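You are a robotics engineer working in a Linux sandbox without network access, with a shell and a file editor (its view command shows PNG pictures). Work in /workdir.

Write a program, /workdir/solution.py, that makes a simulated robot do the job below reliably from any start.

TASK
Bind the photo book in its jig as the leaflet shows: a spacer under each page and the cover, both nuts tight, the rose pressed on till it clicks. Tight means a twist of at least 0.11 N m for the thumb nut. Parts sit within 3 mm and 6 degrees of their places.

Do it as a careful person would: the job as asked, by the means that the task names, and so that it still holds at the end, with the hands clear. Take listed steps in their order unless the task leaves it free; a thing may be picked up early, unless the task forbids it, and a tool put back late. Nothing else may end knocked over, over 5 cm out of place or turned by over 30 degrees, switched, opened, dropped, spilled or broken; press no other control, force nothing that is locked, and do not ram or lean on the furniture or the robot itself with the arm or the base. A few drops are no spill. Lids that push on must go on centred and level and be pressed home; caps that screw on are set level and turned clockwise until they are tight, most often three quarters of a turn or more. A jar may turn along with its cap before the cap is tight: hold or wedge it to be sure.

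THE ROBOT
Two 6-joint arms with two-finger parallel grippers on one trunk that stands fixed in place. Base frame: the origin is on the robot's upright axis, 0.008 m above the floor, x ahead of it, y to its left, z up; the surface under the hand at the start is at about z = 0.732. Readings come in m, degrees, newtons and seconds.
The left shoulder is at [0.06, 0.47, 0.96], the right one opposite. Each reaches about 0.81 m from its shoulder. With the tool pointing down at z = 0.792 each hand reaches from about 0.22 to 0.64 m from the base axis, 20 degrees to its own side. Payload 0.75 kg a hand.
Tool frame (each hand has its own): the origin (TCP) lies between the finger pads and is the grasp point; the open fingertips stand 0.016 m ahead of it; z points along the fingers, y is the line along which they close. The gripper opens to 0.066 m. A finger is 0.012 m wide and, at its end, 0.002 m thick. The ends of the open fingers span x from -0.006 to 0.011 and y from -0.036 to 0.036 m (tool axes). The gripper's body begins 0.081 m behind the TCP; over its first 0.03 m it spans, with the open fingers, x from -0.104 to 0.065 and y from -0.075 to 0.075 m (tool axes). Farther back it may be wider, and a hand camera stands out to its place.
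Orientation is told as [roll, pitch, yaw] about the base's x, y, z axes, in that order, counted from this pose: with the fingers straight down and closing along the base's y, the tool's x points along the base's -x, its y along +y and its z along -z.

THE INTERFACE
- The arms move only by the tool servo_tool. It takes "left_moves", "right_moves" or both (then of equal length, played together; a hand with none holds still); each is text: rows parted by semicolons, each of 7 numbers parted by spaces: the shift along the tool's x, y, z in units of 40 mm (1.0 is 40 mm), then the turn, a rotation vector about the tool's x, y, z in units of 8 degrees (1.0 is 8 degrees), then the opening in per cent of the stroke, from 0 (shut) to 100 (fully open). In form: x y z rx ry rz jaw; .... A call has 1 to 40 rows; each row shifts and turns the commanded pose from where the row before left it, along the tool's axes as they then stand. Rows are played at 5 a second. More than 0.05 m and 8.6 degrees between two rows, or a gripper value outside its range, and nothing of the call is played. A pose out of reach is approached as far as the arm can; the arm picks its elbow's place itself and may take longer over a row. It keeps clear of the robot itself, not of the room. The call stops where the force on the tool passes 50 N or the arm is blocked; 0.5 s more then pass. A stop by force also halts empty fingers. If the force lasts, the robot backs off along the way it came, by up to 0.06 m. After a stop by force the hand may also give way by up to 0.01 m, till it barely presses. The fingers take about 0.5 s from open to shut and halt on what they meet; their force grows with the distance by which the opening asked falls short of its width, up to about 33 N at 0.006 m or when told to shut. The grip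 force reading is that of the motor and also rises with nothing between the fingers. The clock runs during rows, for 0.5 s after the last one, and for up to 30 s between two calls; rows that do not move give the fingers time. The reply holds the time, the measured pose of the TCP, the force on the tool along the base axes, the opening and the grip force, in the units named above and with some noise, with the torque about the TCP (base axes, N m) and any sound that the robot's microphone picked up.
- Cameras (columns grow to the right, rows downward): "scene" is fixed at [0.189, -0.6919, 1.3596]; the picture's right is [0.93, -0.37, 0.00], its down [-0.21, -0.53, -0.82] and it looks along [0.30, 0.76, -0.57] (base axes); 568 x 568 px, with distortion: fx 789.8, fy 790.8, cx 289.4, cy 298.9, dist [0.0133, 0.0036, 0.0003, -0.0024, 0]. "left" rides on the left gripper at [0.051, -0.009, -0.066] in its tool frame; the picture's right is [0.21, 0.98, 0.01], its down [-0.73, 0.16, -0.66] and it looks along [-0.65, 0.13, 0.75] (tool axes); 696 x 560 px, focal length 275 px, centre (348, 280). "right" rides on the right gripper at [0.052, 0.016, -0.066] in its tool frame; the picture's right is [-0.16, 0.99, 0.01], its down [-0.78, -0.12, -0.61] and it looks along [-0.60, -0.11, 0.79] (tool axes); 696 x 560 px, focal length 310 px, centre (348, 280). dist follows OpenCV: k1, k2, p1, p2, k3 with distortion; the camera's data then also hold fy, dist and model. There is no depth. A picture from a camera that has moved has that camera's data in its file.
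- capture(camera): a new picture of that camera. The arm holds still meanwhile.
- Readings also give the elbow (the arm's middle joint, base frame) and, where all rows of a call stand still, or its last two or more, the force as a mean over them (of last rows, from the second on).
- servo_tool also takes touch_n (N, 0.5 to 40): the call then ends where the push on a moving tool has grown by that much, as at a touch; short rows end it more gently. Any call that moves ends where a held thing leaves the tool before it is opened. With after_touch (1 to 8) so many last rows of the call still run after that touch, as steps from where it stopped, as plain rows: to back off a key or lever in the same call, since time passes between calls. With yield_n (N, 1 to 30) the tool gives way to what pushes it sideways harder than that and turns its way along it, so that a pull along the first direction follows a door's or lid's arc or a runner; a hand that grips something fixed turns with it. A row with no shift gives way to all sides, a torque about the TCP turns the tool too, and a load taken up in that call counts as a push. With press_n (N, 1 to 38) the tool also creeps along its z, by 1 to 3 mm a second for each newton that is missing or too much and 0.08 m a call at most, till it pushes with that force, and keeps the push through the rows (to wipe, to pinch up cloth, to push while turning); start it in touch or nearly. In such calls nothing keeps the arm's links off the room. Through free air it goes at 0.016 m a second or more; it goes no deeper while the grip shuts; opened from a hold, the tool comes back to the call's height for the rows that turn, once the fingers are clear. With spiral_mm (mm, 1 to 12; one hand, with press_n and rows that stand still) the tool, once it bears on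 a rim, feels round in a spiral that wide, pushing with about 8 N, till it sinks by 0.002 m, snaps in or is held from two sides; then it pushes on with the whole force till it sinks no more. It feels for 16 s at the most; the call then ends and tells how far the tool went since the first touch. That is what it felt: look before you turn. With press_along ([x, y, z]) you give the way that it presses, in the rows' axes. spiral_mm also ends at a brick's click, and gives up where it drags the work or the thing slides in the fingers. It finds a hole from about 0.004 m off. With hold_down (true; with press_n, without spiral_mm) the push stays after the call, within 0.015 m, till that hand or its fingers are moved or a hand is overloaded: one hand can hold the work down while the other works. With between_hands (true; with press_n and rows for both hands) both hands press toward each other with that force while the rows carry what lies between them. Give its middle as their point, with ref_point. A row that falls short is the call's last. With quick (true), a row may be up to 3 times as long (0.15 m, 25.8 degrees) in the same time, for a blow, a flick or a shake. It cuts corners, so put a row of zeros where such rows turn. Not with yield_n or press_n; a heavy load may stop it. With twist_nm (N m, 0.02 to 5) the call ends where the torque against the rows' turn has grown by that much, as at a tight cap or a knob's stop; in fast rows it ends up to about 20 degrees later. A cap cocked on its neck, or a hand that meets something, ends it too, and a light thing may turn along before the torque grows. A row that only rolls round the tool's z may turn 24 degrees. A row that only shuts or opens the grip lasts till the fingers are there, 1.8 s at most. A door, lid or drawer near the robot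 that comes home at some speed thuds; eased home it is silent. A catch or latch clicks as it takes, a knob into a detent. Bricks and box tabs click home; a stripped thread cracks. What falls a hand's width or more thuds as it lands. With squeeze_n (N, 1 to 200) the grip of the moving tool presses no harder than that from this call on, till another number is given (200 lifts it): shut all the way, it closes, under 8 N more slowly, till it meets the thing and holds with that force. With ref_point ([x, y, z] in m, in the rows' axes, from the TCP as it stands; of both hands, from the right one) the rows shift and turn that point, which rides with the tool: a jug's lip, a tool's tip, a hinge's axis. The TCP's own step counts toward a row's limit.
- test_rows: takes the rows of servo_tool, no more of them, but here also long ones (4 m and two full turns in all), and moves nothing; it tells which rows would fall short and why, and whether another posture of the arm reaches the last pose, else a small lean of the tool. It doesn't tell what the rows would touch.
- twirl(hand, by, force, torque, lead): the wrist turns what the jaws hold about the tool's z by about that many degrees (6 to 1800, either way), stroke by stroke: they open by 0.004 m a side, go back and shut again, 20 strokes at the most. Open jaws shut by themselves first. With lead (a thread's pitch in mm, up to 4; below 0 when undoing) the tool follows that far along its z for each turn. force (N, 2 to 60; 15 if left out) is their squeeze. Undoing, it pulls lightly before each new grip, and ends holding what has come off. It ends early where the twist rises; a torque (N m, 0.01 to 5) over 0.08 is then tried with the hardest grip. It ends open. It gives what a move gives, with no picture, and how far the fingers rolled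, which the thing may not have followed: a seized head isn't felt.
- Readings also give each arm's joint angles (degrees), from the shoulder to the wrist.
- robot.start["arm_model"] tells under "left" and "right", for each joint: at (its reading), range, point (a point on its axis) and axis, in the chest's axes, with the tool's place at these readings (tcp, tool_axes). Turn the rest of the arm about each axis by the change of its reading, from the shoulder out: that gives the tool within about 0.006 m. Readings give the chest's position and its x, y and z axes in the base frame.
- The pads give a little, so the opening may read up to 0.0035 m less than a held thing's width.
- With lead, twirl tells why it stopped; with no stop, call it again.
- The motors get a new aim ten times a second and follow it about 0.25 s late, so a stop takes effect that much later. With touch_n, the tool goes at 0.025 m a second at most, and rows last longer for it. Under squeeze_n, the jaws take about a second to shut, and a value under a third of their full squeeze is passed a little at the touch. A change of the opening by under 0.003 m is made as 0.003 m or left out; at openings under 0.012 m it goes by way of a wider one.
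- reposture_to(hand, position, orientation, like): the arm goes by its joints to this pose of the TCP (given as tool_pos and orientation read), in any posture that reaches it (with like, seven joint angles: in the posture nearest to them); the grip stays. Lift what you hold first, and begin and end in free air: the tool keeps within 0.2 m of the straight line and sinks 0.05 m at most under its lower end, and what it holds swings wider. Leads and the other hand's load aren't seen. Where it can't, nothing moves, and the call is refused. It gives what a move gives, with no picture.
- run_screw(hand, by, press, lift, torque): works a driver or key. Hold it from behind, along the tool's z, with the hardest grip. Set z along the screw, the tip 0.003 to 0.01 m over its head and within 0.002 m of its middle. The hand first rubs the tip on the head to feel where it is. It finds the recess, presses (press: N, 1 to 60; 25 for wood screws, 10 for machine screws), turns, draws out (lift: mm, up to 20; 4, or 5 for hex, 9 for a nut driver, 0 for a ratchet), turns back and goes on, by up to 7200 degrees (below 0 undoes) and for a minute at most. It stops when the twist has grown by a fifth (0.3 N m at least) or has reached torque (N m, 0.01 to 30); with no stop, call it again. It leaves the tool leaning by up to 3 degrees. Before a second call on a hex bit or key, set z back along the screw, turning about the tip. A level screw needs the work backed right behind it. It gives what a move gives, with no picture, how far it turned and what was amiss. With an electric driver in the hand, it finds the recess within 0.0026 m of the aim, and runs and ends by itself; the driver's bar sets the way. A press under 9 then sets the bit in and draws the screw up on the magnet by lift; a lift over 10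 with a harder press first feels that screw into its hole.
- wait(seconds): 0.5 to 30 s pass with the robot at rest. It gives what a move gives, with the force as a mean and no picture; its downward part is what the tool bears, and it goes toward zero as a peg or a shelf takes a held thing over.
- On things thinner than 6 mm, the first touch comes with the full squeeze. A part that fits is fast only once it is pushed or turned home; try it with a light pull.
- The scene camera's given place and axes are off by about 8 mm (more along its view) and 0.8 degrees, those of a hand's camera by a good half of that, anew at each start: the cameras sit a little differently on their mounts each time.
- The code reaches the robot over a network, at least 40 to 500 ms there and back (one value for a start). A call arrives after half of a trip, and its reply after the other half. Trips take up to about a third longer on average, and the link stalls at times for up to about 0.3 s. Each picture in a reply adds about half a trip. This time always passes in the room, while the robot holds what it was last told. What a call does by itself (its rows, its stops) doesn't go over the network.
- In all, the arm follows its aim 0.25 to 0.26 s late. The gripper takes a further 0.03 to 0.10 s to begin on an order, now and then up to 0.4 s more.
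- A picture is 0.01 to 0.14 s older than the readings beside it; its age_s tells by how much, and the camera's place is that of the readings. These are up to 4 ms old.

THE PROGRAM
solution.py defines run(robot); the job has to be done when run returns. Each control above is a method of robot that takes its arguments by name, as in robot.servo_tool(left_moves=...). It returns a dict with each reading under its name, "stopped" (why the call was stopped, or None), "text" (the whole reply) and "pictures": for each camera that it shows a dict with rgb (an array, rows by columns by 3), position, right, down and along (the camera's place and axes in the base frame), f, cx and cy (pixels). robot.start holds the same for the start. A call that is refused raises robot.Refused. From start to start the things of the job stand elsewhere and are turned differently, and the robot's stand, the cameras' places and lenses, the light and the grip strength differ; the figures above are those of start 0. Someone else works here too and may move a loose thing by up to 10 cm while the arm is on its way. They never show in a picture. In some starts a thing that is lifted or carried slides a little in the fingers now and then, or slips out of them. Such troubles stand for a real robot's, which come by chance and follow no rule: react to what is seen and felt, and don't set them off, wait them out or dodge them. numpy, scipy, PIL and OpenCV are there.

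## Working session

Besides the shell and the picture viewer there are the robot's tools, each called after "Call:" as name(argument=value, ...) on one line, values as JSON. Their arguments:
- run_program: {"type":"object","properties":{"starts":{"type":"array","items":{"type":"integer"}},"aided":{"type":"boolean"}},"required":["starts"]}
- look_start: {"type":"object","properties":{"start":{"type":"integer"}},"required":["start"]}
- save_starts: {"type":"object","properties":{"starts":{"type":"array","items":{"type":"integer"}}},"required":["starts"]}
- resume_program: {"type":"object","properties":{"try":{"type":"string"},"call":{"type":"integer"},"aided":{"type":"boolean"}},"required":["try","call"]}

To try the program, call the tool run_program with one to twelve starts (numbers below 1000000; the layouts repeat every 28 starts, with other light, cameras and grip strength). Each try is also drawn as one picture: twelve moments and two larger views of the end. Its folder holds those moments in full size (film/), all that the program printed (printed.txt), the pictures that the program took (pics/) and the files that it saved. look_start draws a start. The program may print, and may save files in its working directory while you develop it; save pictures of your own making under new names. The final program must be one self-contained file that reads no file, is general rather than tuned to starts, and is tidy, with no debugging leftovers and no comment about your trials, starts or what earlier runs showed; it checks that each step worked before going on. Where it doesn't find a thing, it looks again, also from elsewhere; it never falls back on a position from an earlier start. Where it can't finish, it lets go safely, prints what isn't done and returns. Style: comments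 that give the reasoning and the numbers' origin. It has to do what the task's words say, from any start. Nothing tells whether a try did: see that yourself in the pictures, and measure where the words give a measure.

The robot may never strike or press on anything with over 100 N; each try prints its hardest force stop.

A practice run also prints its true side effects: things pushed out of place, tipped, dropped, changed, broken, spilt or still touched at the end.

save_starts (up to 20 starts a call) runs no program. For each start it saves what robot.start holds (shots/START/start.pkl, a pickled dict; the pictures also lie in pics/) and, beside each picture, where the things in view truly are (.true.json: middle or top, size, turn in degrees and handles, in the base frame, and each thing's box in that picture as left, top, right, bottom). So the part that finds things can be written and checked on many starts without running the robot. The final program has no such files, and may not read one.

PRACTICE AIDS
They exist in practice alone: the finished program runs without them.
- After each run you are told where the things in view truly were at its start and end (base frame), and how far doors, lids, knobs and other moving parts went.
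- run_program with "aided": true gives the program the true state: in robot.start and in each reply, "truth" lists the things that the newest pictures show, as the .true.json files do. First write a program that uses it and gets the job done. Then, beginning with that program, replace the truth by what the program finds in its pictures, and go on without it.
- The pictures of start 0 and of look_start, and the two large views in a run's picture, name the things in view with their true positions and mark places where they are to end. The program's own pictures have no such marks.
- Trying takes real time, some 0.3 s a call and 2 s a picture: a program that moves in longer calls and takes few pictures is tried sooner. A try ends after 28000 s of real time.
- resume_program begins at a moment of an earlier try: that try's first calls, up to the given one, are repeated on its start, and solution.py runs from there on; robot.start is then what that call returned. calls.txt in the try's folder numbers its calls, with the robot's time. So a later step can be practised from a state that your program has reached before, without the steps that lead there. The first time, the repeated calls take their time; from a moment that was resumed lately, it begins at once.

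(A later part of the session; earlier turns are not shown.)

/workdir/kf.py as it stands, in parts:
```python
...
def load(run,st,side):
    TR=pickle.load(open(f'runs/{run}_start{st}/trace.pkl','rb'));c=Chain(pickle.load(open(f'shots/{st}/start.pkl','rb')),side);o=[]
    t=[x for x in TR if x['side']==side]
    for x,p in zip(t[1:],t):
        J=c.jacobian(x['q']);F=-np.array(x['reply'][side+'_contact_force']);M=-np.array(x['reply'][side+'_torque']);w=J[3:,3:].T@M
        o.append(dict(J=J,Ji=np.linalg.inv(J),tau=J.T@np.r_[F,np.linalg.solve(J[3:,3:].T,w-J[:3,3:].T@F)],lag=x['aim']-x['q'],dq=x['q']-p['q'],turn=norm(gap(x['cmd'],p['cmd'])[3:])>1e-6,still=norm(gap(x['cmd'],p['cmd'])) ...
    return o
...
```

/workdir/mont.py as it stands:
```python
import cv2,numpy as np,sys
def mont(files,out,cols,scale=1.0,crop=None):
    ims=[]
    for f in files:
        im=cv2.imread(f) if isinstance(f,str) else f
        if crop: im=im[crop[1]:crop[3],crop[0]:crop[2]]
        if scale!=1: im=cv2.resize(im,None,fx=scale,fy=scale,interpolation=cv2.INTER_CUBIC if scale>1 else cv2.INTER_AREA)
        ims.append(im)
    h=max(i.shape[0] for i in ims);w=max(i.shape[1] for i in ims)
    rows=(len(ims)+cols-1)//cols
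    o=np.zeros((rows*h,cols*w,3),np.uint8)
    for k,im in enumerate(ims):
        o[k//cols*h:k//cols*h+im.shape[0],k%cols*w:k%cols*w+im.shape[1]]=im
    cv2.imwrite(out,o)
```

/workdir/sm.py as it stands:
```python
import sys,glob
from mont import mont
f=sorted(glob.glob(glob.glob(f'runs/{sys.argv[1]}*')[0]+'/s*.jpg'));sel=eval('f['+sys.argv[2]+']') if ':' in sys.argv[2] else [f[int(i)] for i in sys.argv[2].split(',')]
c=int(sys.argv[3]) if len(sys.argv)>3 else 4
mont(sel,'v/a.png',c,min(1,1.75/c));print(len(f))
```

```bash
cd /workdir && sed -n '/115 tighten/,/155 inspect/p' runs/049_start156/log.txt | tr -s ' ' | grep "stroke\|book \|TROU" | tail -42 | cut -c1-150; cat t30.py; python - <<'E'
import pickle,numpy as np
T=pickle.load(open('/workdir/runs/049_start156/trace.pkl','rb'))
i=[k for k,t in enumerate(T) if t['reply']['stopped']][0]
for t in T[i-4:i+2]:
    r=t['reply'];print(r['t'],t['n'],r['left_tool_pos'],r['left_contact_force'],np.round(t['q']*57.3,1),np.round((t['aim']-t['q'])*57.3,2))
E
```

```text
131 book [ 0.36 0.71 -0.17 -0.07 -0.02 -0.13] q0.87
131 stroke [-2 -5 -2 -2] lv2.3 lo [ 0.5 -0.9 -0.6 0.6 -0.1] hi [ 4.5 7.1 -0.3 1. 0.4] op16.6 proud 1.7
132 book [-0.64 -0.77 0.12 -0.05 -0.01 -0.18] q0.85
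132 stroke [-2 -3 5 0] lv-0.1 lo [ 0.7 0.3 -0.9 0.6 0.3] hi [ 3.8 7.8 -0.2 1.1 0.9] op16.6 proud 1.5
133 book [ 0.65 0.14 0. -0.08 -0.02 0.28] q0.87
133 stroke [-3 -2 1 -2] lv2.7 lo [-0.8 -0. -0.8 0.6 -0.1] hi [ 3.4 6.8 -0.3 1. 0.1] op16.6 proud 1.3
134 book [-0.54 -0.05 -0.02 -0.07 -0.02 -0.3 ] q0.87
134 stroke [ 2 -6 0 -3] lv1.4 lo [ 0.2 0.1 -0.7 0.5 0.3] hi [ 3.4 7.5 -0.5 1.1 0.6] op16.6 proud 1.0
135 book [-0.2 -0.25 0.16 -0.08 -0.02 0.05] q0.87
135 stroke [-2 -2 3 -4] lv0.7 lo [ 0.7 1.5 -1. 0.5 -0.2] hi [ 4.4 8.3 -0.9 1. 0.4] op16.6 proud 0.9
136 book [ 0.34 1.19 -0.16 -0.07 -0.01 0.3 ] q0.86
136 stroke [-5 -4 2 0] lv1.3 lo [ 0.5 -0.2 -0.9 0.5 0.3] hi [ 4.1 7.2 -0.2 1. 0.6] op16.6 proud 0.7
137 book [ 0.14 -0.18 0.06 -0.1 -0.03 0.02] q0.87
137 stroke [-3 -3 4 -2] lv2.0 lo [-0.1 -0.8 -0.8 0.7 0.1] hi [ 3.8 6.7 -0.2 1.2 0.5] op16.6 proud 0.5
138 book [-0.32 -0.12 0.21 -0.08 -0.02 -0.29] q0.87
139 book [ 1. -0.47 0.11 -0.1 -0.03 -0.05] q0.85
139 stroke [-3 -4 -3 -6] lv1.3 lo [-0.8 -1.5 -0.9 0.6 0.3] hi [ 3.8 8. -0.2 0.9 0.8] op16.6 proud 0.2
140 book [-0.92 -0.73 -0.29 -0.08 -0.02 0.19] q0.85
140 stroke [ 0 -2 -3 0] lv0.9 lo [ 0.2 2.2 -2. 0.8 0.3] hi [ 3.8 9.3 -1.4 1.1 1.2] op16.6 proud 0.1
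141 book [-0.26 0.31 0.11 -0.09 -0.03 -0.03] q0.87
141 stroke [-2 3 8] lv1.5 lo [ 4.2 7.7 -0.5 0.8 0. ] hi [ 4.8 8.2 -0.1 0.9 0.6] op16.6 proud -0.2
142 book [-0.37 -0.6 -0.02 -0.08 -0.03 -0. ] q0.88
142 stroke [4] lv1.3 lo [ 4. 6.7 -0.7 0.5 0.1] hi [ 4. 6.7 -0.7 0.5 0.1] op17.6 proud -0.3
143 book [ 0.7 0.69 -0.12 -0.08 -0.02 -0.38] q0.88
143 stroke [6] lv1.3 lo [ 2.9 7.4 -0.3 0.3 0.1] hi [ 2.9 7.4 -0.3 0.3 0.1] op17.0 proud -0.3
144 book [ 0.3 0.34 0.02 -0.08 -0.02 0.03] q0.86
144 stroke [11] lv0.8 lo [ 2.2 6. -1. 0.3 0.5] hi [ 2.2 6. -1. 0.3 0.5] op16.3 proud -0.2
145 book [-0.59 -0.42 -0.08 -0.09 -0.01 -0.6 ] q0.87
145 stroke [16] lv-0.2 lo [ 2.3 7.2 -0.9 0.3 0.1] hi [ 2.3 7.2 -0.9 0.3 0.1] op16.6 proud -0.4
146 book [-0.12 -0.31 0.05 -0.09 -0.02 0. ] q0.87
146 stroke [15] lv0.7 lo [ 2.8 7.4 -2.7 0.4 0.4] hi [ 2.8 7.4 -2.7 0.4 0.4] op16.6 proud -0.4
147 book [ 0.27 0.54 0.15 -0.09 -0.02 0.49] q0.87
147 stroke [11] lv2.3 lo [ 3.3 6.2 -1. 0.5 0.2] hi [ 3.3 6.2 -1. 0.5 0.2] op16.6 proud -0.4
148 book [ 0.11 0.33 -0.01 -0.09 -0.02 -0.01] q0.87
148 stroke [14] lv1.4 lo [ 2.3 5.9 -0.6 0.4 0.4] hi [ 2.3 5.9 -0.6 0.4 0.4] op16.6 proud -0.4
149 book [ 0.15 -0.1 -0.07 -0.09 -0.02 0.07] q0.86
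150 book [-0.08 -0.27 0.19 -0.1 -0.03 -0.15] q0.87
150 stroke [7] lv0.5 lo [ 2.2 6.1 -1.1 0.3 0.5] hi [ 2.2 6.1 -1.1 0.3 0.5] op16.6 proud -0.4
151 book [-0.28 -0.73 0.15 -0.05 -0.01 -0.03] q0.87
159 book [ 0.29 0.72 0.49 0. -0. 0.14] q0.79
160 book [-0.75 0.08 0.26 -0.02 -0. 0.24] q0.84
161 book [-0.09 0.07 -0.07 -0.03 0. 0.02] q0.92
from dev import *
r=sys.argv[1];t0,t1=map(float,sys.argv[2:4])
tr=pickle.load(open(rd(r)+'/trace.pkl','rb'));B,A=runstate(r,0);ch={a.side:a.chain for a in A}
print('table',B.table)
for e in tr:
  r=e['reply']
  if t0<r['t']<t1:
    T=ch[e['side']].tool(e['q'])
    print('%.1f n%d'%(r['t'],e['n']),e['side'][0],(put(T,TIPS.mean(0))/MM).round(1),'q',(e['q']/DEG).round().astype(int),'lag',((e['aim']-e['q'])/DEG).round(1),'op%.0f'%(r[e['side']+'_opening']/MM),np.round(r[e['side']+'_contact_force']).astype(int),r.get('heard',''));x=e['x']
print(x[:12]/DEG)
1597.3 27 [0.3104, 0.4339, 1.0065] [6.8, -0.1, 1.2] [  5.4 -22.7 125.1  -4.3  75.    2.7] [ 0.53 -0.21 -0.04 -1.05  0.77  1.  ]
1603.1 26 [0.5537, 0.0586, 0.8443] [-19.3, 12.0, 1.8] [ -31.4   55.2   48.9  -33.3   59.1 -111.4] [-0.15  0.02  0.18 -0.39 -0.16  0.25]
1607.2 17 [0.6162, 0.0431, 0.8318] [-23.7, 17.0, 0.6] [ -35.4   63.    35.8   -9.9   48.  -170.1] [-0.22 -0.16  0.51 -0.3  -0.52 -0.23]
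1610.2 11 [0.6149, 0.035, 0.7967] [-26.6, 19.7, 6.9] [ -36.2   67.5   33.6   -9.6   45.5 -171.2] [-0.16  0.    0.96 -0.45 -1.22  0.32]
1611.3 2 [0.6179, 0.031, 0.8044] [-9.9, 6.2, 1.5] [ -36.3   67.6   32.4   -9.7   45.3 -171.1] [ 0.  0.  0. -0.  0.  0.]
1613.7 9 [0.6166, 0.0301, 0.8256] [-1.5, 0.6, -7.4] [ -36.3   65.9   31.7   -9.7   48.  -171.7] [ 0.   -1.44 -0.31 -0.05 -0.01  0.13]
```

```bash
cd /workdir && python - <<'E'
import pickle,numpy as np
np.set_printoptions(suppress=True,linewidth=200,precision=2)
T=pickle.load(open('/workdir/runs/049_start156/trace.pkl','rb'))
i=[k for k,t in enumerate(T) if t['reply']['stopped']][0]
print(T[i]['reply']['text'][:700])
L=[t for t in T[i-3:] if t['side']=='left']
for t in L[:14]+L[14:260:12]:
    r=t['reply'];print(r['t'],t['n'],np.round(t['q'][0]*57.3,1),'lag',np.round((t['aim']-t['q'])*57.3,2),'mid',t['x'][:6]*57.3,'half %.2f'%(t['x'][6]*57.3))
E
grep -ln reposture *.py | head; grep -l "stopped short" runs/*/log.txt | wc -l
```

```text
t: 1611.3
left_tool_pos: [0.6179, 0.031, 0.8044]
left_orientation: [5.5, 35.3, 141.3]
left_contact_force: [-9.9, 6.2, 1.5]
left_torque: [-0.06, -0.28, -0.01]
left_opening: 0.023
left_grip_force: 0.1
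left_joint angles: [36.3, 67.6, 0.0, 32.6, 9.8, 45.1, 171.1]
left_elbow: [0.302, 0.2929, 1.0191]
right_tool_pos: [0.3021, -0.462, 0.9963]
right_orientation: [-4.2, -2.6, 3.7]
right_contact_force: [-2.7, 0.0, -0.3]
right_torque: [0.03, -0.02, 0.01]
right_opening: 0.0304
right_grip_force: 0.0
right_joint angles: [5.3, -22.5, 0.0, 125.0, -4.4, 75.1, 2.7]
right_elbow: [0.001, -0.4761, 1.2601]
left joints allow a turn about the tool's z of: [340.0, 0.0]
chest position: [-0.0, -0.0, 0.96]
chest axes: [
1603.1 26 -31.4 lag [-0.15  0.02  0.18 -0.39 -0.16  0.25] mid [-0.05 -0.38 -0.13 -0.11 -0.05  0.03] half 0.19
1607.2 17 -35.4 lag [-0.22 -0.16  0.51 -0.3  -0.52 -0.23] mid [-0.05 -0.69 -0.06 -0.15 -0.03  0.04] half 0.19
1610.2 11 -36.2 lag [-0.16  0.    0.96 -0.45 -1.22  0.32] mid [-0.05 -0.68 -0.   -0.21 -0.11 -0.04] half 0.19
1611.3 2 -36.3 lag [ 0.  0.  0. -0.  0.  0.] mid [-0.05 -0.7   0.03 -0.23 -0.22 -0.04] half 0.19
1613.7 9 -36.3 lag [ 0.   -1.44 -0.31 -0.05 -0.01  0.13] mid [-0.05 -0.7   0.03 -0.23 -0.22 -0.04] half 0.19
1619.0 23 -35.8 lag [-0.16 -0.93 -0.26  0.04  0.69 -0.06] mid [-0.05 -0.56  0.06 -0.22 -0.19 -0.04] half 0.19
1622.1 12 -30.9 lag [ 0.02 -0.88 -0.19  0.62  0.1  -0.98] mid [-0.05 -0.33  0.07 -0.19 -0.04 -0.05] half 0.19
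1625.8 14 -42.0 lag [-0.13  0.9  -0.94 -0.04  0.57 -0.43] mid [-0.05 -0.21 -0.03 -0.13 -0.06 -0.11] half 0.19
1628.9 12 -39.9 lag [ 0.14  0.57 -0.47 -0.15  0.26  0.07] mid [-0.05 -0.18 -0.16 -0.14  0.04 -0.13] half 0.19
1631.8 11 -30.9 lag [ 0.1   0.82 -0.86  0.11 -0.05 -0.59] mid [-0.04 -0.25 -0.13 -0.12  0.05 -0.12] half 0.19
1634.7 11 -30.3 lag [ 0.15  0.33  0.71  0.06 -0.5   0.11] mid [-0.05 -0.32 -0.23 -0.11 -0.01 -0.13] half 0.19
1635.8 2 -30.3 lag [ 0.25  0.3   1.03 -0.19 -0.21  0.33] mid [-0.04 -0.28 -0.11 -0.08 -0.06 -0.1 ] half 0.20
1637.6 6 -30.3 lag [ 0.17 -1.02  0.42 -0.16 -0.2   0.07] mid [-0.03 -0.28 -0.04 -0.09 -0.05 -0.1 ] half 0.20
1638.7 2 -30.3 lag [-0.08 -0.19  0.56 -0.28 -0.18  0.19] mid [-0.02 -0.19  0.02 -0.09 -0.03 -0.09] half 0.20
1639.7 2 -30.1 lag [ 0.22  0.56  0.53 -0.1  -0.19  0.1 ] mid [-0.02 -0.21  0.02 -0.09 -0.03 -0.09] half 0.20
1658.5 2 -28.3 lag [ 0.17  1.02 -1.55  0.62  0.91 -0.79] mid [-0.02 -0.24 -0.08  0.    0.06 -0.16] half 0.21
1680.1 12 -39.3 lag [-0.16  0.86 -0.92 -0.07  0.54 -0.2 ] mid [-0.01 -0.26 -0.27  0.01  0.13 -0.17] half 0.21
1705.3 2 -45.4 lag [ 0.18 -0.53  0.13 -0.3   0.24  0.61] mid [ 0.   -0.32 -0.15 -0.06  0.12 -0.03] half 0.21
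1724.0 5 -42.8 lag [-0.3   0.17  0.78 -0.81 -0.29  0.59] mid [-0.02 -0.27 -0.09 -0.05  0.12  0.04] half 0.20
1744.3 11 -45.4 lag [-0.04  1.12 -1.54 -0.15  0.81 -0.03] mid [ 0.01 -0.36 -0.07 -0.08  0.1   0.05] half 0.17
1758.0 2 -45.2 lag [-0.12 -0.12 -0.48 -0.2   0.74  0.04] mid [-0.01 -0.35 -0.2  -0.1   0.09  0.  ] half 0.15
1771.7 1 -44.5 lag [-0.03  0.75 -0.61 -0.56  0.7   0.29] mid [-0.01 -0.31 -0.29 -0.1   0.14  0.02] half 0.14
1785.8 6 -45.2 lag [-0.18  1.19 -1.65  0.05  1.07 -0.02] mid [-0.   -0.26 -0.36 -0.15  0.1   0.03] half 0.14
1800.1 5 -37.1 lag [-0.31  1.32 -0.76 -0.35  0.43  0.42] mid [-0.01 -0.16 -0.46 -0.14  0.15  0.03] half 0.14
1818.8 1 -35.9 lag [ 0.17  0.87 -0.41 -0.05  0.44 -0.21] mid [-0.02 -0.17 -0.4  -0.2   0.2   0.01] half 0.15
1840.5 1 -45.1 lag [ 0.02 -0.11 -0.96 -0.05  0.82  0.25] mid [ 0.01 -0.09 -0.39 -0.17  0.41  0.04] half 0.16
1858.6 2 -45.4 lag [ 0.15  0.24 -1.24 -0.37  0.72  0.22] mid [ 0.06 -0.15 -0.57 -0.17  0.27  0.07] half 0.12
1877.0 5 -42.6 lag [-0.46  0.63  0.76 -0.65 -0.21  0.39] mid [ 0.06 -0.23 -0.55 -0.12  0.3   0.06] half 0.12
1894.5 2 -45.3 lag [ 0.1   0.12 -0.66 -0.01  0.52  0.13] mid [ 0.07 -0.14 -0.67 -0.09  0.38  0.06] half 0.13
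1912.5 2 -45.4 lag [-0.01 -0.76 -0.12 -0.37  0.46  0.35] mid [ 0.03 -0.11 -0.54 -0.19  0.34  0.08] half 0.13
1930.8 2 -45.3 lag [-0.04  0.27 -0.07 -0.14  0.01 -0.06] mid [ 0.03 -0.2  -0.53 -0.22  0.3   0.07] half 0.13
1948.8 1 -45.3 lag [-0.01  0.15 -0.92 -0.16  0.56  0.26] mid [ 0.02 -0.14 -0.64 -0.2   0.27  0.07] half 0.13
1968.7 5 -37.3 lag [-0.4   1.31 -0.95 -0.17  0.46  0.15] mid [ 0.02 -0.17 -0.55 -0.14  0.26  0.1 ] half 0.13
1991.1 16 -45.2 lag [-0.1   0.75 -0.82  0.11  0.66 -0.26] mid [ 0.01 -0.01 -0.73 -0.15  0.33  0.09] half 0.14
2005.4 5 -35.9 lag [ 0.4   1.03 -0.44 -0.13  0.77  0.01] mid [ 0.01 -0.15 -0.73 -0.13  0.38  0.06] half 0.14
e4.py
23
```

```bash
cd /workdir && sed -n '/115 tighten/,/131 book/p' runs/049_start156/log.txt | tr -s ' ' | grep "stroke" | cut -c1-130; python - <<'E'
import pickle,numpy as np
np.set_printoptions(suppress=True,linewidth=200,precision=2)
T=pickle.load(open('/workdir/runs/049_start156/trace.pkl','rb'))
for t in T:
    r=t['reply']
    if 1989<r['t']<2016: print(r['t'],t['n'],'q',np.round(t['q']*57.3,1),'lag',np.round((t['aim']-t['q'])*57.3,2),'op%.0f'%(r['left_opening']*1000),np.round(r['left_contact_force']),t['x'][[2,8,20]]*57.3)
E
```

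```text
117 stroke [-3 4 3 -8] lv1.3 lo [ 0.1 0.3 -0.8 0.5 0.1] hi [ 3.1 6.7 -0.4 1.1 0.4] op17.6 proud 3.6
118 stroke [ 0 2 2 -2] lv1.3 lo [-0.2 1. -0.8 0.7 -0.1] hi [ 2.7 7.3 -0.2 1.2 0.2] op17.3 proud 3.5
119 stroke [-2 1 1 -6] lv-0.2 lo [-0.2 1.3 -3.1 0.7 0.4] hi [ 2.7 7.9 -2.8 1.3 0.9] op17.3 proud 3.3
120 stroke [4 8] lv0.4 lo [ 2. 7.3 -1.1 1.1 0.3] hi [ 2.5 7.6 -0.6 1.1 0.4] op17.0 proud 3.2
121 stroke [-2] lv0.3 lo [ 2.2 6.3 -0.7 0.7 0.1] hi [ 2.2 6.3 -0.7 0.7 0.1] op16.6 proud 3.1
122 stroke [0] lv1.4 lo [ 3.3 6.4 -0.7 0.3 -0.1] hi [ 3.3 6.4 -0.7 0.3 -0.1] op16.3 proud 3.0
123 stroke [-1] lv1.2 lo [ 3.2 6.4 -0.5 0.3 -0.2] hi [ 3.2 6.4 -0.5 0.3 -0.2] op17.0 proud 3.0
124 stroke [-4] lv1.7 lo [ 2. 6.4 -0.5 0.3 0.1] hi [ 2. 6.4 -0.5 0.3 0.1] op17.3 proud 3.0
125 stroke [ 3 -6 2 5 2] lv2.6 lo [ 0.6 -0.2 -0.8 0.4 0.2] hi [ 2.8 7.3 -0.6 1.1 0.6] op17.6 proud 2.9
126 stroke [-4 3 4 -8] lv0.7 lo [-0.5 0.1 -1. 0.8 -0.3] hi [ 3.1 7.2 -0.8 1.2 0.2] op17.0 proud 2.6
127 stroke [-2 -1 -2 -8] lv0.2 lo [ 0.9 0.1 -0.5 0.5 -0.6] hi [ 4. 7. -0.3 1. -0.2] op16.3 proud 2.5
128 stroke [-3 1 3 -9] lv1.1 lo [ 0.2 0.8 -0.9 0.4 0.2] hi [ 3.2 7. -0.4 1.3 0.6] op16.3 proud 2.4
129 stroke [-4 -6 -6 -4] lv-0.9 lo [ 0.6 0. -0.8 0.4 0.2] hi [ 3.6 6.9 -0.3 1.1 0.9] op16.6 proud 2.2
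130 stroke [-4 -2 3 -8] lv1.0 lo [-0.2 0.5 -0.8 0.6 0. ] hi [ 4.1 7.5 -0.5 1. 0.7] op16.6 proud 2.0
131 stroke [-2 -5 -2 -2] lv2.3 lo [ 0.5 -0.9 -0.6 0.6 -0.1] hi [ 4.5 7.1 -0.3 1. 0.4] op16.6 proud 1.7
132 stroke [-2 -3 5 0] lv-0.1 lo [ 0.7 0.3 -0.9 0.6 0.3] hi [ 3.8 7.8 -0.2 1.1 0.9] op16.6 proud 1.5
133 stroke [-3 -2 1 -2] lv2.7 lo [-0.8 -0. -0.8 0.6 -0.1] hi [ 3.4 6.8 -0.3 1. 0.1] op16.6 proud 1.3
134 stroke [ 2 -6 0 -3] lv1.4 lo [ 0.2 0.1 -0.7 0.5 0.3] hi [ 3.4 7.5 -0.5 1.1 0.6] op16.6 proud 1.0
135 stroke [-2 -2 3 -4] lv0.7 lo [ 0.7 1.5 -1. 0.5 -0.2] hi [ 4.4 8.3 -0.9 1. 0.4] op16.6 proud 0.9
136 stroke [-5 -4 2 0] lv1.3 lo [ 0.5 -0.2 -0.9 0.5 0.3] hi [ 4.1 7.2 -0.2 1. 0.6] op16.6 proud 0.7
137 stroke [-3 -3 4 -2] lv2.0 lo [-0.1 -0.8 -0.8 0.7 0.1] hi [ 3.8 6.7 -0.2 1.2 0.5] op16.6 proud 0.5
139 stroke [-3 -4 -3 -6] lv1.3 lo [-0.8 -1.5 -0.9 0.6 0.3] hi [ 3.8 8. -0.2 0.9 0.8] op16.6 proud 0.2
140 stroke [ 0 -2 -3 0] lv0.9 lo [ 0.2 2.2 -2. 0.8 0.3] hi [ 3.8 9.3 -1.4 1.1 1.2] op16.6 proud 0.1
141 stroke [-2 3 8] lv1.5 lo [ 4.2 7.7 -0.5 0.8 0. ] hi [ 4.8 8.2 -0.1 0.9 0.6] op16.6 proud -0.2
142 stroke [4] lv1.3 lo [ 4. 6.7 -0.7 0.5 0.1] hi [ 4. 6.7 -0.7 0.5 0.1] op17.6 proud -0.3
143 stroke [6] lv1.3 lo [ 2.9 7.4 -0.3 0.3 0.1] hi [ 2.9 7.4 -0.3 0.3 0.1] op17.0 proud -0.3
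144 stroke [11] lv0.8 lo [ 2.2 6. -1. 0.3 0.5] hi [ 2.2 6. -1. 0.3 0.5] op16.3 proud -0.2
145 stroke [16] lv-0.2 lo [ 2.3 7.2 -0.9 0.3 0.1] hi [ 2.3 7.2 -0.9 0.3 0.1] op16.6 proud -0.4
146 stroke [15] lv0.7 lo [ 2.8 7.4 -2.7 0.4 0.4] hi [ 2.8 7.4 -2.7 0.4 0.4] op16.6 proud -0.4
147 stroke [11] lv2.3 lo [ 3.3 6.2 -1. 0.5 0.2] hi [ 3.3 6.2 -1. 0.5 0.2] op16.6 proud -0.4
148 stroke [14] lv1.4 lo [ 2.3 5.9 -0.6 0.4 0.4] hi [ 2.3 5.9 -0.6 0.4 0.4] op16.6 proud -0.4
150 stroke [7] lv0.5 lo [ 2.2 6.1 -1.1 0.3 0.5] hi [ 2.2 6.1 -1.1 0.3 0.5] op16.6 proud -0.4
1991.1 16 q [-45.2  64.8  33.1  12.3  66.6 -58.6] lag [-0.1   0.75 -0.82  0.11  0.66 -0.26] op31 [-21.  20.   2.] [-0.73  0.44  0.04]
1992.3 2 q [-45.3  65.1  33.   12.3  66.6 -58.7] lag [-0.03  0.98 -1.22  0.05  0.58 -0.13] op31 [-20.  20.   3.] [-0.73  0.44  0.04]
1993.2 2 q [-45.3  65.2  32.7  12.3  67.2 -58.7] lag [-0.02  0.13 -0.63  0.04  0.48 -0.03] op31 [-14.  14.  -1.] [-0.78  0.44  0.04]
1994.2 2 q [-45.3  65.5  32.2  12.3  67.1 -58.7] lag [ 0.02  0.68 -0.63  0.01  0.21 -0.12] op31 [-19.  18.   2.] [-0.72  0.44  0.04]
1995.2 2 q [-45.3  65.5  32.2  12.3  67.4 -58.6] lag [-0.07 -0.19 -0.58  0.03  0.76 -0.03] op31 [-4.  4. -2.] [-0.7   0.44  0.05]
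1996.2 2 q [-45.3  65.6  31.9  12.3  67.8 -58.6] lag [-0.05 -0.47 -0.3   0.01  0.53  0.01] op31 [ 4. -3. -3.] [-0.65  0.44  0.05]
1997.2 2 q [-45.3  65.6  31.8  12.4  67.8 -58.7] lag [ 0.01 -0.36 -0.05 -0.1   0.2   0.12] op31 [ 10. -10.  -1.] [-0.62  0.44  0.05]
1998.1 2 q [-45.3  65.6  31.8  12.4  67.8 -58.7] lag [-0.02 -0.31 -0.13 -0.09  0.23  0.1 ] op31 [ 11. -11.  -2.] [-0.6   0.44  0.05]
1999.1 1 q [-45.2  65.4  32.3  12.4  67.4 -58.8] lag [-0.02 -0.07 -0.62 -0.15  0.62  0.15] op17 [ 11. -10.  -0.] [-0.73  0.44  0.04]
2000.7 5 q [-42.7  58.6  45.9   6.6  55.5 -33.6] lag [-0.43  0.41  1.09 -0.64 -0.6   0.46] op17 [ 6. -4.  8.] [-0.73  0.44  0.04]
2002.3 5 q [-40.1  56.6  49.7  -3.1  51.3  -3.3] lag [-0.26 -0.02 -0.12 -0.71  0.05  0.67] op17 [ 18. -13.   2.] [-0.73  0.44  0.04]
2003.8 5 q [-37.4  58.4  46.1 -13.7  55.2  27.6] lag [-0.29  1.12 -0.35 -0.38  0.15  0.21] op17 [-19.  15.   5.] [-0.73  0.44  0.04]
2005.4 5 q [-35.9  65.2  32.7 -20.4  67.1  53.6] lag [ 0.4   1.03 -0.44 -0.13  0.77  0.01] op17 [-19.  13.   2.] [-0.73  0.44  0.04]
2006.4 1 q [-35.6  65.4  32.5 -20.5  67.4  53.7] lag [ 0.07  0.77 -0.3  -0.02  0.43 -0.1 ] op31 [-13.   9.   4.] [-0.73  0.44  0.04]
2011.2 16 q [-45.3  64.7  32.9  12.6  67.  -58.9] lag [-0.03  0.81 -0.83 -0.23  0.4   0.06] op31 [-22.  21.   1.] [-0.73  0.44  0.04]
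2012.3 2 q [-45.4  65.6  32.3  12.7  67.  -59. ] lag [ 0.09  0.69 -0.57 -0.3  -0.05  0.09] op31 [-19.  20.   4.] [-0.75  0.44  0.04]
2013.3 2 q [-45.3  65.4  32.5  12.7  67.1 -59. ] lag [ 0.05  0.19 -0.91 -0.35  0.62  0.34] op31 [ 9. -8. -2.] [-0.77  0.44  0.04]
2014.2 1 q [-45.4  65.6  31.4  12.7  68.2 -58.8] lag [ 0.13  0.01  0.2  -0.38 -0.45  0.14] op17 [-6.  6.  1.] [-0.75  0.44  0.04]
2015.2 1 q [-45.3  65.5  32.9  12.6  66.6 -58.8] lag [-0.01  0.12 -1.24 -0.27  1.15  0.15] op30 [ 17. -18.  -1.] [-0.75  0.44  0.04]
```

```bash
cd /workdir && sed -n '/^class Chain/,$p' src/a_kin.py; sed -n '/115 tighten/,/118 book/p' runs/049_start156/log.txt | tr -s ' ' | cut -c1-130
```

```text
class Chain:
    """One arm: waist, shoulder, elbow and a wrist whose three axes meet in a point."""

    KINK = np.arctan2(0.06, 0.30)       # the upper arm's bend, as arm_model's points show it
    FLANGE = ry(90 * DEG)

    def __init__(self, start, side):
        model = start["arm_model"][side]
        chest = pose(start["chest position"], np.array(start["chest axes"]).T)
        points = put(chest, model["point"])
        self.first = chest @ pose(model["tcp"], rot(turn_of(np.array(model["tool_axes"]).T)))
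        self.shoulder = points[1]
        self.upper = norm(points[3] - points[1])
        self.fore = norm(points[5] - points[3])
        self.hand = norm(self.first[:3, 3] - points[5])
        self.given_mount = inv(self.first) @ given_pose(start["pictures"][side])
        # Six joint zero errors, the camera mount's error, the sag of shoulder, elbow and
        # wrist under the arm's own weight, and a shift of the whole arm.
        self.errors = np.zeros(18)

    def links(self, q):
        """A point on each joint's axis, the axes, and the tool's pose."""
        waist = rz(q[0])
        elbow = self.shoulder + (waist @ ry(q[1] + self.KINK))[:, 2] * self.upper
        fore = waist @ ry(q[1] + q[2] - 90 * DEG) @ rx(q[3])
        wrist = elbow + fore[:, 0] * self.fore
        R = fore @ ry(q[4]) @ rx(q[5]) @ self.FLANGE
        points = np.array([self.shoulder, self.shoulder, elbow, wrist, wrist, wrist])
        axes = np.array([UP, waist[:, 1], waist[:, 1], fore[:, 0], fore[:, 1], R[:, 2]])
        return points, axes, pose(wrist + R[:, 2] * self.hand, R)

    def forward(self, q):
        return self.links(q)[2]

    def jacobian(self, q):
        points, axes, T = self.links(q)
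        return np.c_[np.cross(axes, T[:3, 3] - points), axes].T

    def backward(self, T):
        """Joint angles (elbow up, wrist bent down) for a tool pose, or for an array of them.

        A pose beyond reach gives a stretched elbow, which is outside the ranges in use.
        """
        w = T[..., :3, 3] - T[..., :3, 2] * self.hand - self.shoulder
        c = np.clip((norm(w) ** 2 - self.upper ** 2 - self.fore ** 2) / (2 * self.upper * self.fore), -1, 1)
        bend = np.arccos(c)
        q0 = np.arctan2(w[..., 1], w[..., 0])
        q1 = (np.arctan2(norm(w[..., :2]), w[..., 2]) - self.KINK
              - np.arctan2(self.fore * np.sin(bend), self.upper + self.fore * c))
        q2 = bend + self.KINK
        fore = Rotation.from_euler("ZY", np.stack([q0, q1 + q2 - 90 * DEG], -1).reshape(-1, 2))
        M = fore.inv().as_matrix().reshape(w.shape + (3,)) @ T[..., :3, :3] @ self.FLANGE.T
        return np.stack([q0, q1, q2, np.arctan2(M[..., 1, 0], -M[..., 2, 0]),
                         np.arccos(np.clip(M[..., 0, 0], -1, 1)), np.arctan2(M[..., 0, 1], M[..., 0, 2])], -1)

    def misreading(self, q, errors):
        """True joint angles less those read: zero errors, and sag by the hand's lever."""
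        points, axes, T = self.links(q)
        arm = T[:3, 3] - T[:3, 2] * self.hand / 2 - points
        lever = arm[:, 0] * axes[:, 1] - arm[:, 1] * axes[:, 0]
        return errors[:6] + lever * errors[[12, 12, 13, 14, 14, 14]]

    def tool(self, q, errors=None):
        """Where the tool truly is when the joints read q."""
        errors = self.errors if errors is None else errors
        return pose(errors[15:]) @ self.forward(q + self.misreading(q, errors))

    def mount(self, errors=None):
        return nudged(self.given_mount, (self.errors if errors is None else errors)[6:12])

    def camera(self, q, errors=None):
        return self.tool(q, errors) @ self.mount(errors)

    def reading(self, T, like=None):
        """What the joints read when the tool truly is at T. Many poses share the sag of posture like."""
        q = self.backward(pose(-self.errors[15:]) @ T)
        return q - self.misreading(q - self.errors[:6] if like is None else like, self.errors)


115 tighten left tilt 20 span 95 t 1680.1
115 bow [-34.64 20. 0. ] 0.0
115 see nut [-0.42 -5.17 -0.3 0.16 -1.06 -8.79] z51.00 q0.98
116 see nut [-1.41 -2.92 -0.19 -0.22 -0.22 -0. ] z50.80 q0.97
117 book [-1.35 -7.09 0.11 -0.07 -0.01 -0.67] q0.84
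117 home 1 [ 0.1 -0.65 1.29 0. 0.08 0.46]
117 stroke [-3 4 3 -8] lv1.3 lo [ 0.1 0.3 -0.8 0.5 0.1] hi [ 3.1 6.7 -0.4 1.1 0.4] op17.6 proud 3.6
117 see nut [-0.15 -0.1 0.01 -0.24 -0.29 -0. ] z50.69 q0.98
118 book [ 0.26 -0.27 0.18 -0.08 -0.01 0.61] q0.87
118 home 2 [ 0.19 -0.18 1.34 0.13 -0.1 0.37]
118 stroke [ 0 2 2 -2] lv1.3 lo [-0.2 1. -0.8 0.7 -0.1] hi [ 2.7 7.3 -0.2 1.2 0.2] op17.3 proud 3.5
118 see nut [-0.06 -0.15 -0.12 -0.08 -0.28 -0. ] z50.40 q0.98
119 book [-0.17 -0. 0.02 -0.07 -0.01 -0.21] q0.88
119 home 3 [-0.09 0.33 -0.2 -0.1 0.21 -0.05]
119 stroke [-2 1 1 -6] lv-0.2 lo [-0.2 1.3 -3.1 0.7 0.4] hi [ 2.7 7.9 -2.8 1.3 0.9] op17.3 proud 3.3
119 see nut [-0.15 -0.55 -0.33 -0.13 -0.14 -0. ] z50.03 q0.97
120 book [-0. -0.54 -0.21 -0.08 -0.02 0.11] q0.88
120 home 2 [ 0.5 0.41 0.39 0.23 -0.06 0.09]
120 stroke [4 8] lv0.4 lo [ 2. 7.3 -1.1 1.1 0.3] hi [ 2.5 7.6 -0.6 1.1 0.4] op17.0 proud 3.2
120 see nut [ 0.23 0.77 -0.13 -0.1 -0.09 0. ] z50.11 q0.98
121 book [ 0.12 0.85 -0.02 -0.07 -0.01 -0.13] q0.87
121 home 5 [-0.54 -0.27 0.34 0.11 0.14 -0.06]
121 stroke [-2] lv0.3 lo [ 2.2 6.3 -0.7 0.7 0.1] hi [ 2.2 6.3 -0.7 0.7 0.1] op16.6 proud 3.1
121 see nut [ 0.98 -0.02 0.08 -0.33 -0.19 -0. ] z50.22 q0.97
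122 book [ 0.59 0.12 0.16 -0.08 -0.02 -0.52] q0.88
122 nohome 0 [ 0.83 -1.13 1.44 -0.03 -0.19 0.01]
122 stroke [0] lv1.4 lo [ 3.3 6.4 -0.7 0.3 -0.1] hi [ 3.3 6.4 -0.7 0.3 -0.1] op16.3 proud 3.0
122 see nut [-0.19 -0.04 -0.01 -0.16 -0.27 0. ] z50.04 q0.98
123 book [-0.23 -0. 0.05 -0.06 -0. 0.06] q0.86
123 home 1 [ 0.44 0.23 1.16 -0.21 -0.21 -0.14]
123 stroke [-1] lv1.2 lo [ 3.2 6.4 -0.5 0.3 -0.2] hi [ 3.2 6.4 -0.5 0.3 -0.2] op17.0 proud 3.0
123 see nut [-0.18 -0.2 0.04 -0.21 -0.13 0. ] z50.03 q0.98
124 book [-0.17 -0.12 0. -0.07 -0.01 -0.12] q0.87
124 nohome 0 [-0.15 -0.23 1.74 -0.03 -0.22 0.16]
124 stroke [-4] lv1.7 lo [ 2. 6.4 -0.5 0.3 0.1] hi [ 2. 6.4 -0.5 0.3 0.1] op17.3 proud 3.0
124 see nut [ 0.14 0.12 -0.18 -0.28 -0.26 0. ] z49.84 q0.98
125 book [ 0.04 0.13 -0.09 -0.08 -0.02 -0.03] q0.87
125 nohome 1 [ 0.44 -0.24 2.57 -0.34 -0.04 0.06]
125 stroke [ 3 -6 2 5 2] lv2.6 lo [ 0.6 -0.2 -0.8 0.4 0.2] hi [ 2.8 7.3 -0.6 1.1 0.6] op17.6 proud 2.9
125 see nut [-0.68 -0.62 -0.14 -0.24 -0.15 0. ] z49.78 q0.97
126 book [-0.31 -0.76 0.1 -0.07 -0.01 0.68] q0.86
126 home 3 [ 0.2 -0.08 0.74 0.23 -0.06 0.11]
126 stroke [-4 3 4 -8] lv0.7 lo [-0.5 0.1 -1. 0.8 -0.3] hi [ 3.1 7.2 -0.8 1.2 0.2] op17.0 proud 2.6
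126 see nut [-0.18 0.14 -0.16 -0.16 -0.24 0. ] z49.52 q0.98
127 book [-0.17 0.24 -0.05 -0.07 -0.02 -0.13] q0.87
127 home 1 [ 0.29 -0.68 0.23 -0.03 -0.21 0.06]
127 stroke [-2 -1 -2 -8] lv0.2 lo [ 0.9 0.1 -0.5 0.5 -0.6] hi [ 4. 7. -0.3 1. -0.2] op16.3 proud 2.5
127 see nut [ 0.01 0.75 -0.12 -0.11 -0.18 0. ] z49.45 q0.96
128 book [ 0.1 0.83 -0.02 -0.09 -0.02 0.01] q0.89
128 home 2 [ 0.15 -0.28 1.09 -0.34 -0.04 -0.09]
128 stroke [-3 1 3 -9] lv1.1 lo [ 0.2 0.8 -0.9 0.4 0.2] hi [ 3.2 7. -0.4 1.3 0.6] op16.3 proud 2.4
128 see nut [ 0.22 -0.19 -0.22 -0.23 -0.13 0. ] z49.24 q0.98
129 book [ 0.37 -0.22 -0. -0.09 -0.02 0.22] q0.87
129 home 7 [-0.34 0.14 -0.95 0.56 0.2 0.16]
129 stroke [-4 -6 -6 -4] lv-0.9 lo [ 0.6 0. -0.8 0.4 0.2] hi [ 3.6 6.9 -0.3 1.1 0.9] op16.6 proud 2.2
129 see nut [-0.28 -0.35 -0.34 -0.13 -0.24 0. ] z48.91 q0.97
130 book [-0.25 -0.38 -0.07 -0.07 -0.01 0.2 ] q0.87
130 home 2 [-0.11 0.17 0.96 -0.03 0.31 0.12]
130 stroke [-4 -2 3 -8] lv1.0 lo [-0.2 0.5 -0.8 0.6 0. ] hi [ 4.1 7.5 -0.5 1. 0.7] op16.6 proud 2.0
130 see nut [ 0.47 0.62 -0.4 -0.3 -0.21 0. ] z48.57 q0.97
131 book [ 0.36 0.71 -0.17 -0.07 -0.02 -0.13] q0.87
131 nohome 3 [ 0.13 -0.51 2.33 -0.15 -0.01 0.02]
131 stroke [-2 -5 -2 -2] lv2.3 lo [ 0.5 -0.9 -0.6 0.6 -0.1] hi [ 4.5 7.1 -0.3 1. 0.4] op16.6 proud 1.7
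131 see nut [-0.43 -0.81 -0.14 -0.31 -0.21 0. ] z48.60 q0.98
132 book [-0.64 -0.77 0.12 -0.05 -0.01 -0.18] q0.85
132 home 7 [-0.08 0.44 -0.12 0.3 0.03 0.32]
132 stroke [-2 -3 5 0] lv-0.1 lo [ 0.7 0.3 -0.9 0.6 0.3] hi [ 3.8 7.8 -0.2 1.1 0.9] op16.6 proud 1.5
132 see nut [ 0.43 0.14 -0.13 -0.15 -0.27 0. ] z48.34 q0.98
133 book [ 0.65 0.14 0. -0.08 -0.02 0.28] q0.87
133 nohome 3 [ 0.52 -0.26 2.72 0.12 0.02 0.19]
133 stroke [-3 -2 1 -2] lv2.7 lo [-0.8 -0. -0.8 0.6 -0.1] hi [ 3.4 6.8 -0.3 1. 0.1] op16.6 proud 1.3
133 see nut [-0.21 -0.14 -0.32 -0.2 -0.36 0. ] z48.02 q0.98
134 book [-0.54 -0.05 -0.02 -0.07 -0.02 -0.3 ] q0.87
134 home 2 [-0.44 -0.07 1.35 -0.1 0.19 0.17]
134 stroke [ 2 -6 0 -3] lv1.4 lo [ 0.2 0.1 -0.7 0.5 0.3] hi [ 3.4 7.5 -0.5 1.1 0.6] op16.6 proud 1.0
134 see nut [-0.28 -0.29 0.04 -0.09 -0.24 0. ] z48.07 q0.96
135 book [-0.2 -0.25 0.16 -0.08 -0.02 0.05] q0.87
135 home 2 [ 0.43 -0.58 0.71 -0.18 0.06 0.25]
135 stroke [-2 -2 3 -4] lv0.7 lo [ 0.7 1.5 -1. 0.5 -0.2] hi [ 4.4 8.3 -0.9 1. 0.4] op16.6 proud 0.9
135 see nut [ 0.18 1.21 -0.35 -0.15 -0.28 0. ] z47.55 q0.97
136 book [ 0.34 1.19 -0.16 -0.07 -0.01 0.3 ] q0.86
136 home 2 [-0.42 0.43 1.33 -0.07 0.12 -0.2 ]
136 stroke [-5 -4 2 0] lv1.3 lo [ 0.5 -0.2 -0.9 0.5 0.3] hi [ 4.1 7.2 -0.2 1. 0.6] op16.6 proud 0.7
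136 see nut [ 0.09 -0.24 -0.1 -0.16 -0.26 -0. ] z47.61 q0.98
137 book [ 0.14 -0.18 0.06 -0.1 -0.03 0.02] q0.87
137 nohome 3 [ 0.45 -0.04 2.03 0.1 0.13 0.16]
137 stroke [-3 -3 4 -2] lv2.0 lo [-0.1 -0.8 -0.8 0.7 0.1] hi [ 3.8 6.7 -0.2 1.2 0.5] op16.6 proud 0.5
137 see nut [ 0.03 -0.18 -0.13 -0.24 -0.26 0. ] z47.42 q0.98
138 book [-0.32 -0.12 0.21 -0.08 -0.02 -0.29] q0.87
138 home 2 [ 0.67 0.07 1.18 0.06 -0.2 0.18]
138 see nut [ 1.03 -0.55 0.08 -0.26 -0.24 -0. ] z47.28 q0.98
139 book [ 1. -0.47 0.11 -0.1 -0.03 -0.05] q0.85
139 home 0 [-0.1 -0.27 1.31 -0.14 -0.11 0.02]
139 stroke [-3 -4 -3 -6] lv1.3 lo [-0.8 -1.5 -0.9 0.6 0.3] hi [ 3.8 8. -0.2 0.9 0.8] op16.6 proud 0.2
139 see nut [-1.1 -0.77 -0.38 -0.32 -0.36 0. ] z46.78 q0.98
140 book [-0.92 -0.73 -0.29 -0.08 -0.02 0.19] q0.85
140 home 3 [-0.16 -0.14 0.92 0.11 -0. 0.27]
140 stroke [ 0 -2 -3 0] lv0.9 lo [ 0.2 2.2 -2. 0.8 0.3] hi [ 3.8 9.3 -1.4 1.1 1.2] op16.6 proud 0.1
140 see nut [-0.14 0.27 -0.15 -0.24 -0.2 0. ] z46.93 q0.98
141 book [-0.26 0.31 0.11 -0.09 -0.03 -0.03] q0.87
141 home 1 [ 0.07 -0.44 1.48 -0.07 -0.01 0.07]
141 stroke [-2 3 8] lv1.5 lo [ 4.2 7.7 -0.5 0.8 0. ] hi [ 4.8 8.2 -0.1 0.9 0.6] op16.6 proud -0.2
141 see nut [-0.31 -0.64 -0.15 -0.17 -0.27 0. ] z46.66 q0.98
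142 book [-0.37 -0.6 -0.02 -0.08 -0.03 -0. ] q0.88
142 nohome 0 [ 0.78 -0.29 1.34 -0.05 -0.11 0.08]
142 stroke [4] lv1.3 lo [ 4. 6.7 -0.7 0.5 0.1] hi [ 4. 6.7 -0.7 0.5 0.1] op17.6 proud -0.3
142 see nut [ 0.9 0.51 -0.06 -0.18 -0.33 0. ] z46.62 q0.96
143 book [ 0.7 0.69 -0.12 -0.08 -0.02 -0.38] q0.88
143 home 5 [ 0.02 -0.52 1.33 -0.37 0.17 -0.14]
143 stroke [6] lv1.3 lo [ 2.9 7.4 -0.3 0.3 0.1] hi [ 2.9 7.4 -0.3 0.3 0.1] op17.0 proud -0.3
143 see nut [ 0.23 0.29 0.08 -0.21 -0.34 0. ] z46.83 q0.97
144 book [ 0.3 0.34 0.02 -0.08 -0.02 0.03] q0.86
144 home 4 [-0.17 -0.69 0.8 0.03 0.04 -0.18]
144 stroke [11] lv0.8 lo [ 2.2 6. -1. 0.3 0.5] hi [ 2.2 6. -1. 0.3 0.5] op16.3 proud -0.2
144 see nut [-0.05 -0.59 -0.25 -0.28 -0.33 0. ] z46.55 q0.98
145 book [-0.59 -0.42 -0.08 -0.09 -0.01 -0.6 ] q0.87
145 home 2 [ 0.66 0.22 -0.2 -0.43 -0.06 -0.01]
145 stroke [16] lv-0.2 lo [ 2.3 7.2 -0.9 0.3 0.1] hi [ 2.3 7.2 -0.9 0.3 0.1] op16.6 proud -0.4
145 see nut [-0.06 -0.36 0.02 -0.12 -0.25 0. ] z46.66 q0.97
146 book [-0.12 -0.31 0.05 -0.09 -0.02 0. ] q0.87
146 home 2 [ 0.65 -0.07 0.73 -0.12 -0.23 0.14]
146 stroke [15] lv0.7 lo [ 2.8 7.4 -2.7 0.4 0.4] hi [ 2.8 7.4 -2.7 0.4 0.4] op16.6 proud -0.4
146 see nut [-0. 0.64 0.13 -0.01 -0.29 0. ] z46.74 q0.98
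147 book [ 0.27 0.54 0.15 -0.09 -0.02 0.49] q0.87
147 nohome 1 [ 0.78 -0.97 2.25 0.19 0.17 -0.01]
147 stroke [11] lv2.3 lo [ 3.3 6.2 -1. 0.5 0.2] hi [ 3.3 6.2 -1. 0.5 0.2] op16.6 proud -0.4
147 see nut [ 0.11 0.25 -0. -0.29 -0.23 0. ] z46.58 q0.98
148 book [ 0.11 0.33 -0.01 -0.09 -0.02 -0.01] q0.87
148 home 2 [-0.66 -0.03 1.37 0.02 0.14 -0.2 ]
148 stroke [14] lv1.4 lo [ 2.3 5.9 -0.6 0.4 0.4] hi [ 2.3 5.9 -0.6 0.4 0.4] op16.6 proud -0.4
148 see nut [ 0.1 -0.12 -0.08 -0.19 -0.22 0. ] z46.52 q0.98
149 book [ 0.15 -0.1 -0.07 -0.09 -0.02 0.07] q0.86
149 home 3 [ 0.07 0.08 0.88 0.15 -0.2 0.25]
149 see nut [ 0.04 -0.39 0.2 -0.12 -0.19 0. ] z46.80 q0.97
150 book [-0.08 -0.27 0.19 -0.1 -0.03 -0.15] q0.87
150 home 4 [-0.22 -0. 0.46 0.01 0.13 -0.07]
150 stroke [7] lv0.5 lo [ 2.2 6.1 -1.1 0.3 0.5] hi [ 2.2 6.1 -1.1 0.3 0.5] op16.6 proud -0.4
150 see nut [-0.12 -0.77 0.04 -0.12 -0.22 -0. ] z46.64 q0.97
151 book [-0.28 -0.73 0.15 -0.05 -0.01 -0.03] q0.87
151 twist 0.072 proud -0.50
151 rose right cost 5.6 [474.16 -65.03 756.28] tilt 25 u -6 t 1597.3
155 inspect [ 1.68 9.46 -0.84 -0.89 0.03 0.82] q0.87 seat [ 0.59 0.33 -0.87 -0.89 0.03 -0.36]
155 see rose [-0.11 0.12 0. 0. 0. 0. ] z13.89 q0.93
156 see rose [-0.25 0.15 0.01 0. 0. 0. ] z13.89 q0.93
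157 home 1 [-0.03 -0.2 -0.86 -1.22 0.35 0.12]
157 home 1 [ 0.22 -0.16 0.01 -1.24 0.31 0.16]
157 home 2 [ 1.23 0.9 -0.63 -0.39 0.09 0.08]
157 shut op 19.8 gf 33.1 F [10.6, 15.8, -1.3] M [-0.29, 0.08, -0.13]
157 hold [ 0.99 0.12 -0.06 0. 0. 0. ] q0.96 op19.8
158 hold [-0.24 0.09 0.03 0. 0. 0. ] q0.96 op19.8
159 book [ 0.29 0.72 0.49 0. -0. 0.14] q0.79
159 home 4 [ 0. 0.03 -0.15 -0.13 -0.09 0.04]
159 in [ 0.6 0.54 -0.25 -0.13 -0.09 0.04]
159 in [-0.41 -0.78 -0.33 -0.55 0.24 0.11]
159 in [ 0.68 0.73 -1.37 -0.44 0.08 0.03]
159 in [-0.49 -0.01 -2.04 -0.73 0.37 0.12]
159 in [-0.52 0.02 -2.03 -0.78 0.45 0.14]
159 in [-1.05 0.14 -2.02 -0.84 0.54 0.15]
159 in [-0.3 0.32 -1.71 -0.65 0.41 0.17]
159 in [-0.8 0.11 -2.11 -0.77 0.44 0.33]
159 in [-1. 0.12 -2.38 -0.63 0.55 0.11]
159 in [-0.5 -0.05 -3.26 -0.44 0.41 0.2 ]
159 hold [-0.28 -0.13 0.04 0. 0. 0. ] q0.95 op19.8
160 book [-0.75 0.08 0.26 -0.02 -0. 0.24] q0.84
160 see rose [-0.8 0.69 0.03 0. 0. 0. ] z52.53 q0.94
161 book [-0.09 0.07 -0.07 -0.03 0. 0.02] q0.92
161 see rose [-0.1 0.19 0. 0. 0. 0. ] z52.60 q0.94
162 home 2 [-0.71 0.05 0.97 -0.21 -0.22 0.15]
162 press 1 [-1.3 0.2 0.43 -0.46 0.56 0.37] op 0.0 gf 26.0 F [-16.5, -19.5, 4.8] M [0.21, -0.26, 0.08]
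162 press 4 [-1.79 0.37 -0.71 -0.55 0.51 0.31] op 0.0 gf 26.2 F [-8.7, -9.8, 10.1] M [0.01, -0.03, 0.01]
162 HEARD snap 2225.2
162 press 7 [-1.16 -0.38 -1.15 -0.58 0.38 0.15] op 0.0 gf 26.3 F [0.4, -0.1, 14.4] M [0.21, 0.16, -0.01]
162 see rose [ 0.06 -0.05 -0. 0. 0. 0. ] z52.59 q0.94
163 rose proud 1.58
```

```bash
cd /workdir && python sm.py 049_start156 115,116,130,150 2
```

```text
163
```

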